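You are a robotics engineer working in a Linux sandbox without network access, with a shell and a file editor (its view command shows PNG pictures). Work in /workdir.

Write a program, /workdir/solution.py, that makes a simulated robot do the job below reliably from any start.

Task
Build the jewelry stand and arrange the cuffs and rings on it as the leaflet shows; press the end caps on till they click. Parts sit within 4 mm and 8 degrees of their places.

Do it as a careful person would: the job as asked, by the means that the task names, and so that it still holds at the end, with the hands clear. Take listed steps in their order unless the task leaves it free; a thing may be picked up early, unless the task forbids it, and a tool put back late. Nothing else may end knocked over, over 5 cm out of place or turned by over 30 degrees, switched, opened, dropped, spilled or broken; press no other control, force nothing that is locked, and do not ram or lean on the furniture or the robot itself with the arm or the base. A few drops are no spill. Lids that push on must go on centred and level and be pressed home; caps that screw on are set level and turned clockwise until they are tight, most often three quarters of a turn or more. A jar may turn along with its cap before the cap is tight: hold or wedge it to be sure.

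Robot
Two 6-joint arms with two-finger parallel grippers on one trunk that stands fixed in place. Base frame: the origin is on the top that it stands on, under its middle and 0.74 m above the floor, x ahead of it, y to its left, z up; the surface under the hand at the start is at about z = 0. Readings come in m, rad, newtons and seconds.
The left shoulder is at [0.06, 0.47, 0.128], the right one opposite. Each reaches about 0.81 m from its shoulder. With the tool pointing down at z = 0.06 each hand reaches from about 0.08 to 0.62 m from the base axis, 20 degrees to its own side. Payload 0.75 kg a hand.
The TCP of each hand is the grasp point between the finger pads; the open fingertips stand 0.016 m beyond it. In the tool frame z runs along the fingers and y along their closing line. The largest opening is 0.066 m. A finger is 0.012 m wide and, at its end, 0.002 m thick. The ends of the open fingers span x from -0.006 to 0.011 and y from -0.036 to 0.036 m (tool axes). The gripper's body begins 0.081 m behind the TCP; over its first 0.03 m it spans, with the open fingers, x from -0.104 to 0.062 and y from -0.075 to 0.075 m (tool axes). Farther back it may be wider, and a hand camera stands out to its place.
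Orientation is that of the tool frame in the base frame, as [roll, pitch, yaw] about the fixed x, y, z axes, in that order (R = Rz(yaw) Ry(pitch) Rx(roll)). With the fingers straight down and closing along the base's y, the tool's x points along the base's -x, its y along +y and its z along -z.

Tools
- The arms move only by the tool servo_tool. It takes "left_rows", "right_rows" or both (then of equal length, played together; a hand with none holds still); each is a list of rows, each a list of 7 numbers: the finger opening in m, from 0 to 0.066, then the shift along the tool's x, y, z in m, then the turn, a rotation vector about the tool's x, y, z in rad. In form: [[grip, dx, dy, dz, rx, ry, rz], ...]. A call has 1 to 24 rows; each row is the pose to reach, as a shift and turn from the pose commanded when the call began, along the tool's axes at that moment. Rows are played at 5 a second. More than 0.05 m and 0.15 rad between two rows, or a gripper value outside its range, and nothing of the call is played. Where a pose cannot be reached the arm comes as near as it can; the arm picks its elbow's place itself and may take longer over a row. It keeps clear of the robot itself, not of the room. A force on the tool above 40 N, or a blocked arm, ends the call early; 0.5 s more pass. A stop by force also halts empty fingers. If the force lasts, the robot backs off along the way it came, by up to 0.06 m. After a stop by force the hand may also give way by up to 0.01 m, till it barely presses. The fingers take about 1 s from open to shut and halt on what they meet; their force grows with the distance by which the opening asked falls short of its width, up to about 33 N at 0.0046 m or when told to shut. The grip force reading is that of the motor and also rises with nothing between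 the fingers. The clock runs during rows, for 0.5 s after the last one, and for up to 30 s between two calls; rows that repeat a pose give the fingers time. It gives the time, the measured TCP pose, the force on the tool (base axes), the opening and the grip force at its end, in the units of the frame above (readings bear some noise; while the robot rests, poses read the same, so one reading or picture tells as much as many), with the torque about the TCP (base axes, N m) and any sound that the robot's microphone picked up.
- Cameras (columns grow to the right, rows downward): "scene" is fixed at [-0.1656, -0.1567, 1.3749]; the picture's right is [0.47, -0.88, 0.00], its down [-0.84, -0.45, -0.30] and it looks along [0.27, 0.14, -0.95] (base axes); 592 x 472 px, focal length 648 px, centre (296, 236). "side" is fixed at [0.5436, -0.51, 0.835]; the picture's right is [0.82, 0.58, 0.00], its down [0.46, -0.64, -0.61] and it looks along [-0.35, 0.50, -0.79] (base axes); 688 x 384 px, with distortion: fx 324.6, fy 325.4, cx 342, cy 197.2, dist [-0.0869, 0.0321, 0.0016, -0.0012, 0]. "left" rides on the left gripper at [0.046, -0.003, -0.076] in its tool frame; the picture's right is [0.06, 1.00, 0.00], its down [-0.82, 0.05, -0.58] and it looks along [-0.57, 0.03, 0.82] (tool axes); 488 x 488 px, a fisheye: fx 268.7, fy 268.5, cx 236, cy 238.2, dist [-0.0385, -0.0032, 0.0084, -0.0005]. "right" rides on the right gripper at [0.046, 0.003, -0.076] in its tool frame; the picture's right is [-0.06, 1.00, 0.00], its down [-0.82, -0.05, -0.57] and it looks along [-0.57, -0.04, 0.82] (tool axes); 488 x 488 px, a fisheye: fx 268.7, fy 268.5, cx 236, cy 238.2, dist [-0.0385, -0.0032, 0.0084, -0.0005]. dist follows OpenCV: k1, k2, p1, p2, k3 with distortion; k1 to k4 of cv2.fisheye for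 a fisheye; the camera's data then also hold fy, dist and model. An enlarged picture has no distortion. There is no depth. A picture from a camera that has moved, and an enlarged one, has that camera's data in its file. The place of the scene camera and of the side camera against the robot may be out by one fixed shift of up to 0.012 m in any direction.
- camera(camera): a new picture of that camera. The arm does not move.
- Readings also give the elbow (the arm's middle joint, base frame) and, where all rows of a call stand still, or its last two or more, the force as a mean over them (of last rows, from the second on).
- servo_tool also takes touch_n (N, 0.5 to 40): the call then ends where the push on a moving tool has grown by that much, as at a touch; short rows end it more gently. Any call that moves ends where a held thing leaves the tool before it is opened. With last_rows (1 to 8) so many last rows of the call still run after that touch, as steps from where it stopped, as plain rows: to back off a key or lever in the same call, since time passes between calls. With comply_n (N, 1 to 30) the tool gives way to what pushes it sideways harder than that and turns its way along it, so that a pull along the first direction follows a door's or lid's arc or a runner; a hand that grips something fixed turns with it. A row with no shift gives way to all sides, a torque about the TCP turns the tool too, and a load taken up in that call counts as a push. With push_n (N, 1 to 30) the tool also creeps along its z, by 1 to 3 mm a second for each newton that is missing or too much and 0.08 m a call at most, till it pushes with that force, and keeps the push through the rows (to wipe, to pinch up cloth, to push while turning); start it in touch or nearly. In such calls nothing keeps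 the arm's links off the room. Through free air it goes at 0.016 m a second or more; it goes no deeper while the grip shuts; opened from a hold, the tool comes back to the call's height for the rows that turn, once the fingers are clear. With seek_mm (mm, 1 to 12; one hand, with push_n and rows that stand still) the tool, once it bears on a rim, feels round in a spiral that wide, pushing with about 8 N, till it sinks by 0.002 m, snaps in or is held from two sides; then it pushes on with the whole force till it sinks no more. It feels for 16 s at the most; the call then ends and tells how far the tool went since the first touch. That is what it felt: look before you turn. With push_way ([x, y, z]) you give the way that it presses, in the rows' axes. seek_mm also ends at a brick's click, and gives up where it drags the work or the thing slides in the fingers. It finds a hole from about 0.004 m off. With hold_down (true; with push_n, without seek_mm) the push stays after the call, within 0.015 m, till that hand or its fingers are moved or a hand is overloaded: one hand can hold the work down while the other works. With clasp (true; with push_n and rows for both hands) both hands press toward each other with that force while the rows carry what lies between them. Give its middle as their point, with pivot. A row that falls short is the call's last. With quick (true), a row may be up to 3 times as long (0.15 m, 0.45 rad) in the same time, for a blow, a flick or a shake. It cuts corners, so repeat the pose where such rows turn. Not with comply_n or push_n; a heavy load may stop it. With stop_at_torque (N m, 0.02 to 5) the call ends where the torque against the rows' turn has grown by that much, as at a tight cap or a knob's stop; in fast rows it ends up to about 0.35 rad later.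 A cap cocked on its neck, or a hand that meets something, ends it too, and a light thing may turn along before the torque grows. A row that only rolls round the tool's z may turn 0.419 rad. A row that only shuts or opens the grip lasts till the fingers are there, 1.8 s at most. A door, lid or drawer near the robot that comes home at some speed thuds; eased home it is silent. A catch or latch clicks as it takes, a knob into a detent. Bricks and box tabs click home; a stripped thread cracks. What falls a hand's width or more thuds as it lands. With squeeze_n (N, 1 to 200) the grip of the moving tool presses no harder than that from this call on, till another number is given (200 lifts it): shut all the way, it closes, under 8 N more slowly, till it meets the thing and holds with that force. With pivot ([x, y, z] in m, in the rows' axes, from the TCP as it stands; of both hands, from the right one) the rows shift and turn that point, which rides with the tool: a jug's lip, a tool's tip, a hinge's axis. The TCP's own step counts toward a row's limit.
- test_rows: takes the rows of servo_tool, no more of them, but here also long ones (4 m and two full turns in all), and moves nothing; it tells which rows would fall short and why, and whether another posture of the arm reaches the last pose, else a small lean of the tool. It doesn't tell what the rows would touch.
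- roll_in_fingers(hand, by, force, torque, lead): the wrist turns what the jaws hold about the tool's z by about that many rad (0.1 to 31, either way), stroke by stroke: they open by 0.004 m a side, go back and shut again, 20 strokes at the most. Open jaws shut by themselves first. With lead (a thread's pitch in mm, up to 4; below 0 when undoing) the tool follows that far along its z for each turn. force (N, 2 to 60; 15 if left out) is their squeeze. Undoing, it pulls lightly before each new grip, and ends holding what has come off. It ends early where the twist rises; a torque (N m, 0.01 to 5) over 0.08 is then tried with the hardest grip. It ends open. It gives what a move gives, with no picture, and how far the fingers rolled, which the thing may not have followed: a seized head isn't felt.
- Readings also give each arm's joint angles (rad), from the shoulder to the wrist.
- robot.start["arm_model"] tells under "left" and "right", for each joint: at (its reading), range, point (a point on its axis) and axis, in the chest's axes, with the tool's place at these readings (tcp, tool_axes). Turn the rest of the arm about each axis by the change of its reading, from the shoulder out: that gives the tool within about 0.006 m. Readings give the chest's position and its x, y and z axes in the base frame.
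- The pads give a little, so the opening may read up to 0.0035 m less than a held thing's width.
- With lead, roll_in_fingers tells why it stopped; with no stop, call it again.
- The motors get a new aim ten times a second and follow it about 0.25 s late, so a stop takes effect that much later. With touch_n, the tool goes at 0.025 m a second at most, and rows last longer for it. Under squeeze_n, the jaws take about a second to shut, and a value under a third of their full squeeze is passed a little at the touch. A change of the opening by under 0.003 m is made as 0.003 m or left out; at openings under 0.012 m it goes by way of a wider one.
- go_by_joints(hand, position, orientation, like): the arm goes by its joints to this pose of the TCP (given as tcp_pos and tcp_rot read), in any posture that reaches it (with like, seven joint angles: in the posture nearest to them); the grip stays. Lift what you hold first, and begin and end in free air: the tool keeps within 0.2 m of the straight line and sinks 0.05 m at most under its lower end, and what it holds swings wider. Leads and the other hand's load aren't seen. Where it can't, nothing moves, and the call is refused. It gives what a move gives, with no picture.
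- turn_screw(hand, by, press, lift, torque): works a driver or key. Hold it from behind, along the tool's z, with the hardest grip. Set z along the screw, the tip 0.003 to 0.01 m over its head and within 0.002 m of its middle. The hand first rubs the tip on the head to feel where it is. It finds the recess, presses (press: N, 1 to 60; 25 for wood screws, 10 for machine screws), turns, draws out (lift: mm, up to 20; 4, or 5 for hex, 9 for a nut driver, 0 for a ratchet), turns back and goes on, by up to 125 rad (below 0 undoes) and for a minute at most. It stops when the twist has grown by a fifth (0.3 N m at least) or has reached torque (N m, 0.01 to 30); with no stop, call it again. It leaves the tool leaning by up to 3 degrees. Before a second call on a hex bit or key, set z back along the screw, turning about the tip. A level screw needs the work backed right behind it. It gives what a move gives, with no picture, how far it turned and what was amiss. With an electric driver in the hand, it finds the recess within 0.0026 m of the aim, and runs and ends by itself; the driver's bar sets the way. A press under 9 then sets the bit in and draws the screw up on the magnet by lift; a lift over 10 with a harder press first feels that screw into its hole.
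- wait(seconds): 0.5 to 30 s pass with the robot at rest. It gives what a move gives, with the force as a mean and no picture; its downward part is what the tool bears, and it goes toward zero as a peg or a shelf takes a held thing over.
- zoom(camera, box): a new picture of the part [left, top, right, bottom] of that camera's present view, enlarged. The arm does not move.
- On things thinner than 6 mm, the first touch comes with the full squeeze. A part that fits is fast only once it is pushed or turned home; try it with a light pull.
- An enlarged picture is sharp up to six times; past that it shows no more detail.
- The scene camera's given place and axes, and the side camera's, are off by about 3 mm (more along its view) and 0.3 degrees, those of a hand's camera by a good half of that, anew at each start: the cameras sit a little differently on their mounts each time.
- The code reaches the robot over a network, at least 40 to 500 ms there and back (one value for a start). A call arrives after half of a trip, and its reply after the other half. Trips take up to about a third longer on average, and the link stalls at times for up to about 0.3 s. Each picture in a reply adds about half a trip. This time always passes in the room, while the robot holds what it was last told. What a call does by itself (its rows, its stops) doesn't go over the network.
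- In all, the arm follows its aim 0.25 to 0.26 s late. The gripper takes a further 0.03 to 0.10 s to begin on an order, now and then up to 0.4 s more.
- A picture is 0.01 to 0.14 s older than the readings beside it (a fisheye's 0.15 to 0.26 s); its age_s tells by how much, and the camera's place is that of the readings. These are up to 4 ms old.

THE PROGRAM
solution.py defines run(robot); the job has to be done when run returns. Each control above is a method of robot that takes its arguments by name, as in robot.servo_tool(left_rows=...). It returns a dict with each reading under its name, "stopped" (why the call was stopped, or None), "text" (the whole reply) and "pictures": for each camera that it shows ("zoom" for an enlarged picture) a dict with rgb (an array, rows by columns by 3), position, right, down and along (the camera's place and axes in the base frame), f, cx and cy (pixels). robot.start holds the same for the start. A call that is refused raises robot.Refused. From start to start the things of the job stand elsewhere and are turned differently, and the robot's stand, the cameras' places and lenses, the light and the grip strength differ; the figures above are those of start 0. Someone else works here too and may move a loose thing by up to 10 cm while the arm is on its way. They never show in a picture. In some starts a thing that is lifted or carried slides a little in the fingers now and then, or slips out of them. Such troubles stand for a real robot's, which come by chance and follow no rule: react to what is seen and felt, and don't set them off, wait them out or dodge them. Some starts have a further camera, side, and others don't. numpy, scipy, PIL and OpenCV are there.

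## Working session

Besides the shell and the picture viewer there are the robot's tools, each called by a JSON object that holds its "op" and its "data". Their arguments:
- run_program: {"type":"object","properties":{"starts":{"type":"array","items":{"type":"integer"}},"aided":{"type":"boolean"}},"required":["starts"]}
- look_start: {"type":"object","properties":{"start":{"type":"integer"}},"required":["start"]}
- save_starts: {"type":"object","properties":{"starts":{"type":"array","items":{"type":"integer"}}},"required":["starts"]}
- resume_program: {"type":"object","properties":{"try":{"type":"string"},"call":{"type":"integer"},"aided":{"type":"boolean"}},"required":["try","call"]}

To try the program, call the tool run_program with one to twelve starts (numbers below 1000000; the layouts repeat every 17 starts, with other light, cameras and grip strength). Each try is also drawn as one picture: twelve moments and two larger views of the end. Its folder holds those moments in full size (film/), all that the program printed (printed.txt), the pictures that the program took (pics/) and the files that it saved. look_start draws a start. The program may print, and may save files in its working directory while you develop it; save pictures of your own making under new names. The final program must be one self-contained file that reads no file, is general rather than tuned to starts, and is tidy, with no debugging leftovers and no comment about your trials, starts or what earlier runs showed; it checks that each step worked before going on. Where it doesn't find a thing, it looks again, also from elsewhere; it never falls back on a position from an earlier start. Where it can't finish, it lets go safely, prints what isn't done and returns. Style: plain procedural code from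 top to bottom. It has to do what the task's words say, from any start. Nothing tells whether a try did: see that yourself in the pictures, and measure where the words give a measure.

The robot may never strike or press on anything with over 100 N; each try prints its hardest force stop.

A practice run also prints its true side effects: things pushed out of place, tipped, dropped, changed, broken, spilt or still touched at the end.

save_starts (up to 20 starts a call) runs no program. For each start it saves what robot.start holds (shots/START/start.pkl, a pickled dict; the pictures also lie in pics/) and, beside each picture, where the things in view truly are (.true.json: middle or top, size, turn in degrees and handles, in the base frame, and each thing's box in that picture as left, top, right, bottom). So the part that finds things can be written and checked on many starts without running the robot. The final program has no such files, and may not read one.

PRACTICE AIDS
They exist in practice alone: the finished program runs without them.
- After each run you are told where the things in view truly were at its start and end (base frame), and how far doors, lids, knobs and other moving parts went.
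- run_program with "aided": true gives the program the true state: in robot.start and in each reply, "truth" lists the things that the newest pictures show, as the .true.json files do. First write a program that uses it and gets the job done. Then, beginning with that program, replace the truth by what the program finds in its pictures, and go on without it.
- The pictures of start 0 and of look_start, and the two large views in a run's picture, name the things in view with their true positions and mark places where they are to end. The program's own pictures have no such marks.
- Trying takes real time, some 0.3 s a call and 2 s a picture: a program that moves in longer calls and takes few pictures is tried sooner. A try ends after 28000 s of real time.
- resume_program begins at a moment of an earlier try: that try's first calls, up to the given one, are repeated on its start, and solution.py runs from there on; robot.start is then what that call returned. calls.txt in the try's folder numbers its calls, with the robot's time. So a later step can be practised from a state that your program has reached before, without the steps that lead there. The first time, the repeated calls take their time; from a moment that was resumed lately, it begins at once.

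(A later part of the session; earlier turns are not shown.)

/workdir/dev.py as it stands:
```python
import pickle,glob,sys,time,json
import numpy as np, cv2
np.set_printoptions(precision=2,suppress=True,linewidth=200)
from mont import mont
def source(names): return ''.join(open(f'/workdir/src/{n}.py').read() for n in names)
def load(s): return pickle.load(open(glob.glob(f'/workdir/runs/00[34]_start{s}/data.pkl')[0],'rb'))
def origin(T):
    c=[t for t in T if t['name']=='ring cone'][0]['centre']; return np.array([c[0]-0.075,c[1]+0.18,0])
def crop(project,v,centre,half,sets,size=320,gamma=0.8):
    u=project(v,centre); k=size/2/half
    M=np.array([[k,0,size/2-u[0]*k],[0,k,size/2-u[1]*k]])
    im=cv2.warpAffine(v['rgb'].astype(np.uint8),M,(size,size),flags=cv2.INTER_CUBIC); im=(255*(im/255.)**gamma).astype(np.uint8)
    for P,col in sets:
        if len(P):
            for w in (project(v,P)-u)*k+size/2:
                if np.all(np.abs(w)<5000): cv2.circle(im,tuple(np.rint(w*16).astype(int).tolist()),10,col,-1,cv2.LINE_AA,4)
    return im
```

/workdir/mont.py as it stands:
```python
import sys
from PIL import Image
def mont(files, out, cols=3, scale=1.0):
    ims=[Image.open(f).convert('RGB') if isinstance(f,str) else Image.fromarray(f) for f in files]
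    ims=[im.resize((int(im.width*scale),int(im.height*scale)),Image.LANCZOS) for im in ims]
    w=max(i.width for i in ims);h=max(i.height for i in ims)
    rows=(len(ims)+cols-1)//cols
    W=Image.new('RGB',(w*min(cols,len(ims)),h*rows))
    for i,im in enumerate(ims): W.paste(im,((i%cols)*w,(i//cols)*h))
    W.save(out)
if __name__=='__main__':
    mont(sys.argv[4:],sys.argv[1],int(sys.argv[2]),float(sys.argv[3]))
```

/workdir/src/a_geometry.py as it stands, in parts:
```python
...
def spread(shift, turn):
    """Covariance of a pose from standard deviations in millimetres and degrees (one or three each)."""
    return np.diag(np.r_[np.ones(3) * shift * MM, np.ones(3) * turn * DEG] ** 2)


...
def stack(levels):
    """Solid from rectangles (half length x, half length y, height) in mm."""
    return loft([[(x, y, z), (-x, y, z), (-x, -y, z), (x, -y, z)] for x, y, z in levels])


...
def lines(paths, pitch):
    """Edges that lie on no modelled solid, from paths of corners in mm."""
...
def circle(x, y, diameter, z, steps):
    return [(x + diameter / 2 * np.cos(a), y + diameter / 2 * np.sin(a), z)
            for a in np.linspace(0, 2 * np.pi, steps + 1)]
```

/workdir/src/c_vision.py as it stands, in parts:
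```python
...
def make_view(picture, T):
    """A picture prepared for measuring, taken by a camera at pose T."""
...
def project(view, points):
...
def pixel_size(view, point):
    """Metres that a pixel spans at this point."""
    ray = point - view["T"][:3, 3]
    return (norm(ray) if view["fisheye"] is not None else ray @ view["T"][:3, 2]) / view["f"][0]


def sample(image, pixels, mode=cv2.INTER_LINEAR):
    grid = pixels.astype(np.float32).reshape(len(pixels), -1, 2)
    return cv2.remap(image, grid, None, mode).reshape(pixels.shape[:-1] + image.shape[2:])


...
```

View /workdir/v/m.png

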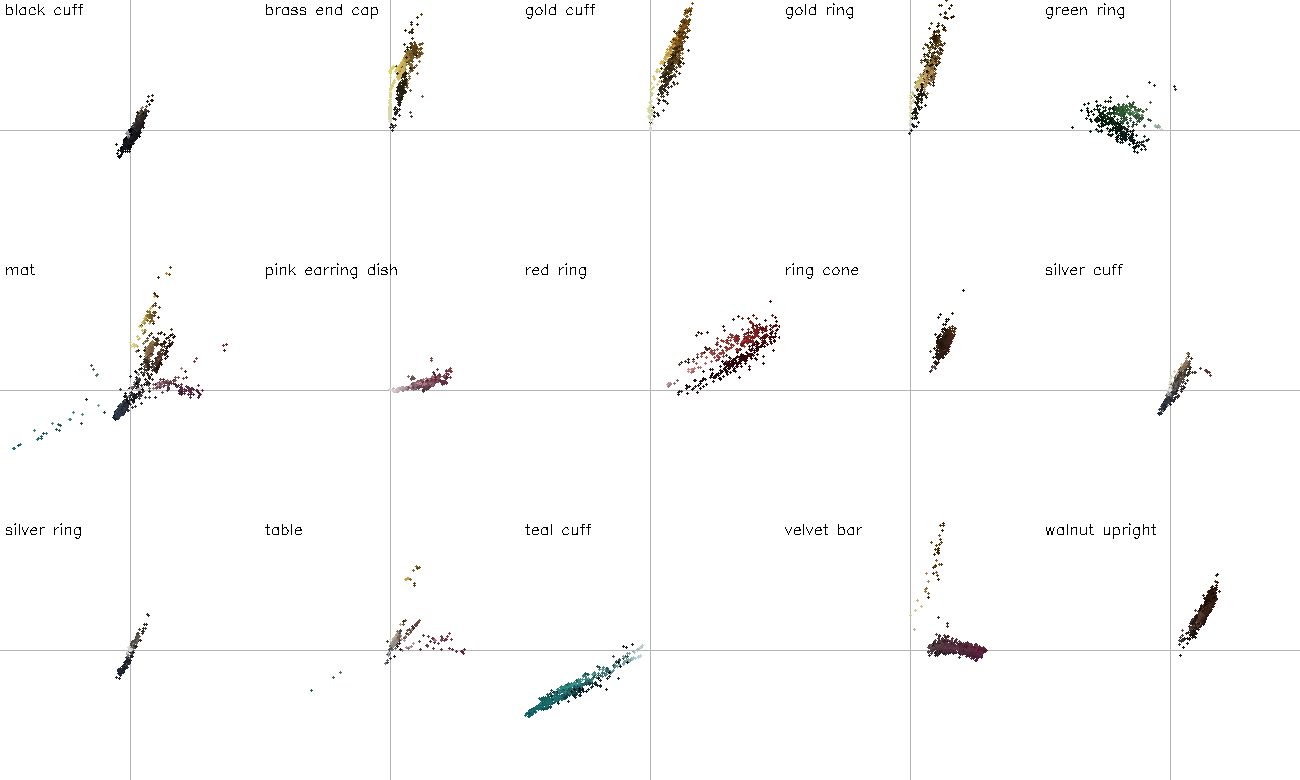

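View /workdir/v/m2.png

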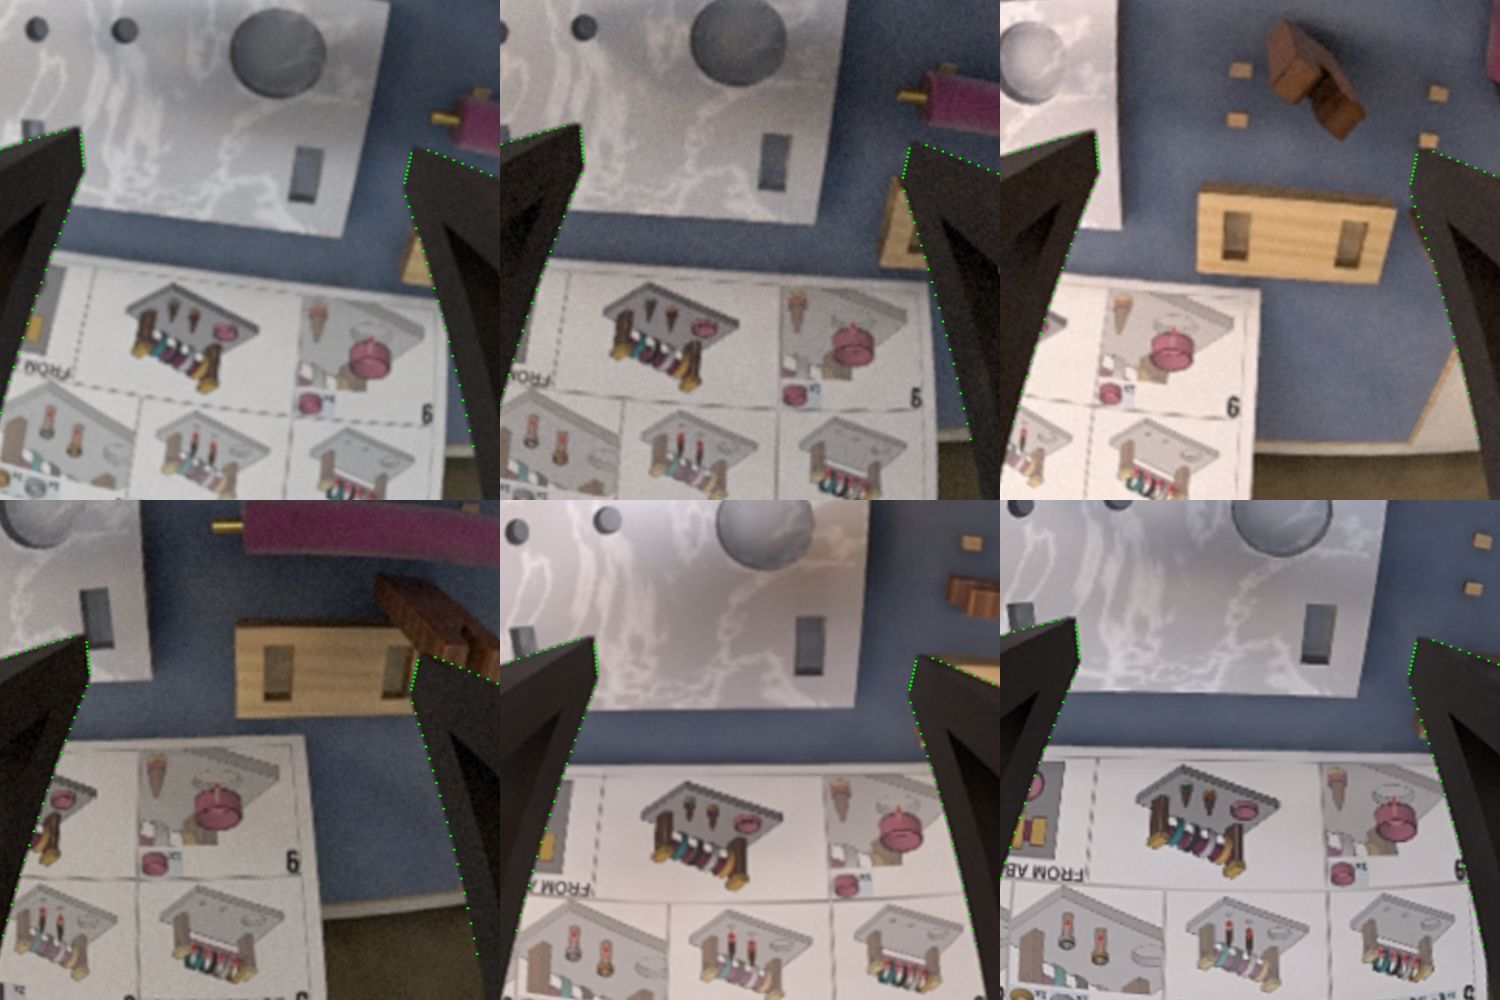

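```bash
cd /workdir && cat > ob.py <<'EOF'
from dev import *
exec(source(['a_geometry','c_vision']))
cams=pickle.load(open('ba.pkl','rb'))[1]
ims=[]
def leaf(a,L=330): return [(130,212,9),(130+L*np.sin(a*DEG),212,9+L*np.cos(a*DEG)),(130+L*np.sin(a*DEG),-212,9+L*np.cos(a*DEG)),(130,-212,9),(130,212,9)]
for s in (1,2,6,9,12,15):
    d=load(s); v=make_view(d['scene'],cams[s]); O=origin(d['truth'])*1e3
    print(s,(cams[s][:3,3]*1e3+O).round())
    sets=[(lines([leaf(float(sys.argv[1]),float(sys.argv[2]))],12)['points'],(0,255,0)),(lines([circle(-O[0],-O[1],100,0,16),[(-O[0],-O[1],0),(-O[0],-O[1],600)]]+[circle(60-O[0],y-O[1],220,0,24) for y in (470,-470)],10)['points'],(255,255,0))]
    im=v['rgb'].astype(np.uint8).copy()
    for P,c in sets:
        for u in project(v,P): cv2.circle(im,tuple(np.rint(u).astype(int).tolist()),1,c,-1)
    ims.append(im)
mont(ims,'v/m.png',3,0.9)
EOF
python3 ob.py 25 330
```

```text
1 [-176.  -84. 1401.]
2 [  47.   57. 1104.]
6 [  71.  144. 1024.]
9 [ 419. -247. 1017.]
12 [-130.  -94. 1406.]
15 [ 508. -128. 1025.]
```

View /workdir/v/m.png

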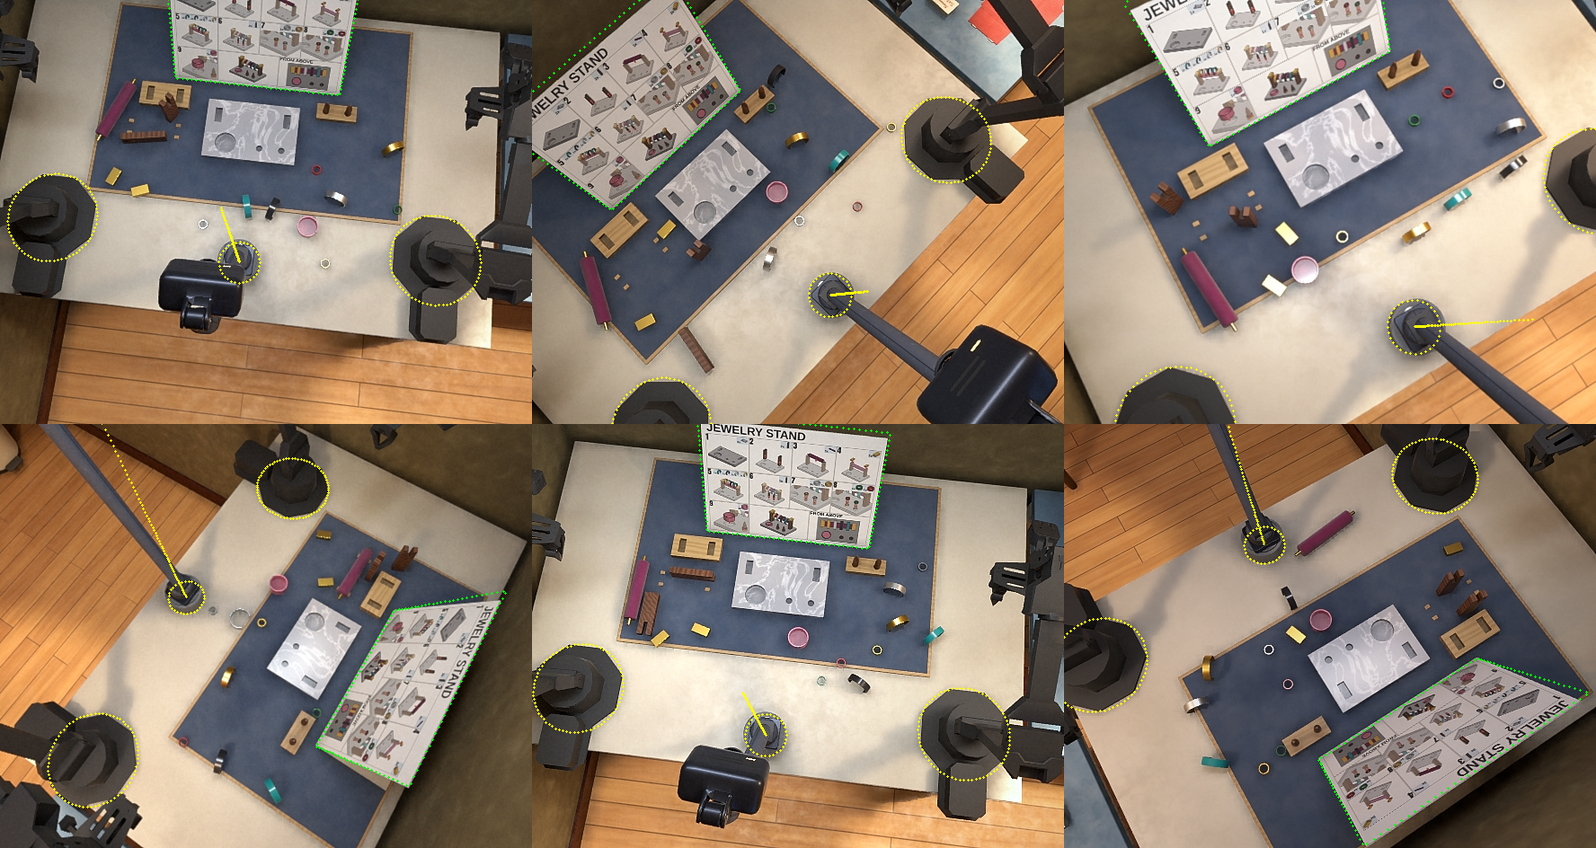

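```bash
cd /workdir && cat > ob2.py <<'EOF'
from dev import *
exec(source(['a_geometry','c_vision']))
from scipy.optimize import minimize
cams=pickle.load(open('ba.pkl','rb'))[1]
D=[load(s) for s in range(17)]
V=[make_view(d['scene'],cams[s]) for s,d in enumerate(D)]
def E(v,b):
    t=v['tone']; g=np.sqrt((cv2.Sobel(t,-1,1,0)**2+cv2.Sobel(t,-1,0,1)**2).sum(2))/4; return cv2.GaussianBlur(np.minimum(g,4)*v['free'],(0,0),b)
def leaf(p):
    x,a,L,w,y=p; c=lambda s,t:np.array((x+t*L*np.sin(a*DEG),y+s*w,9+t*L*np.cos(a*DEG)))
    return np.concatenate([np.linspace(a_,b_,40) for a_,b_ in ((c(1,0),c(1,1)),(c(1,1),c(-1,1)),(c(-1,1),c(-1,0)),(c(-1,0),c(1,0)))])*MM
p=np.array([130,28,335,212,0.])
for b in (4,2,1):
    Es=[E(v,b) for v in V]
    p=minimize(lambda p:-sum(sample(e,project(v,leaf(p))).mean() for v,e in zip(V,Es)),p,method='Nelder-Mead',options=dict(initial_simplex=np.r_[[p],p+np.diag([3,2,8,3,3])])).x; print(p)
sh=stack([(4,6,0),(4,6,6)])
Vs=[[make_view(t,cams[s]) for t in d['tiles'] if t] for s,d in enumerate(D)]
best=[]
for lx,ly,h in ((4,6,4),(4,6,6),(4,6,8),(4,6,10),(4,5,6),(3,6,6),(4,5,8),(3.5,5,5)):
    sh=stack([(lx,ly,0),(lx,ly,h)]); o=[]
    for x,y in ((-31,184),(1,184),(-31,304),(1,304)):
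        F=[fit(vs,sh,at(x,y,9),spread(np.array([3,3,.01]),.01)) for vs in Vs]; o.append(np.r_[np.median([f[0][:2,3] for f in F],0)*1e3,np.median([f[2] for f in F])])
    print(lx,ly,h,np.array(o).ravel())
print([round(pixel_size(vs[0],np.zeros(3))*1e3,2) for vs in Vs])
EOF
python3 ob2.py
```

```text
[132.62  31.14 265.13 210.54   0.38]
[129.94  28.99 263.34 210.97   0.27]
[129.3   28.88 270.56 210.96   0.21]
4 6 4 [-30.57 185.34   0.74   1.22 185.16   0.69 -30.53 305.6    0.64   1.3  305.23   0.65]
4 6 6 [-30.96 184.84   0.68   0.59 184.65   0.64 -30.93 304.78   0.62   0.74 304.53   0.56]
4 6 8 [-31.19 184.52   0.59   0.62 184.06   0.57 -31.11 304.06   0.5    0.73 303.61   0.46]
4 6 10 [-30.7  184.5    0.54   0.68 183.41   0.53 -30.66 304.27   0.44   0.84 302.77   0.45]
4 5 6 [-31.02 185.     0.61   0.55 184.65   0.59 -30.97 305.13   0.62   0.76 304.63   0.58]
3 6 6 [-30.59 184.81   0.57   1.49 184.64   0.59 -30.52 304.72   0.57   1.56 304.55   0.6 ]
4 5 8 [-31.22 184.81   0.59   0.54 184.65   0.57 -31.12 304.82   0.59   0.7  304.38   0.55]
3.5 5 5 [-30.88 185.11   0.63   1.24 184.75   0.61 -31.   305.23   0.6    1.33 304.47   0.61]
[np.float64(0.77), np.float64(0.73), np.float64(0.7), np.float64(0.74), np.float64(0.74), np.float64(0.77), np.float64(0.73), np.float64(0.69), np.float64(0.78), np.float64(0.75), np.float64(0.71), np.float64(0.72), np.float64(0.75), np.float64(0.77), np.float64(0.77), np.float64(0.71), np.float64(0.76)]
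```

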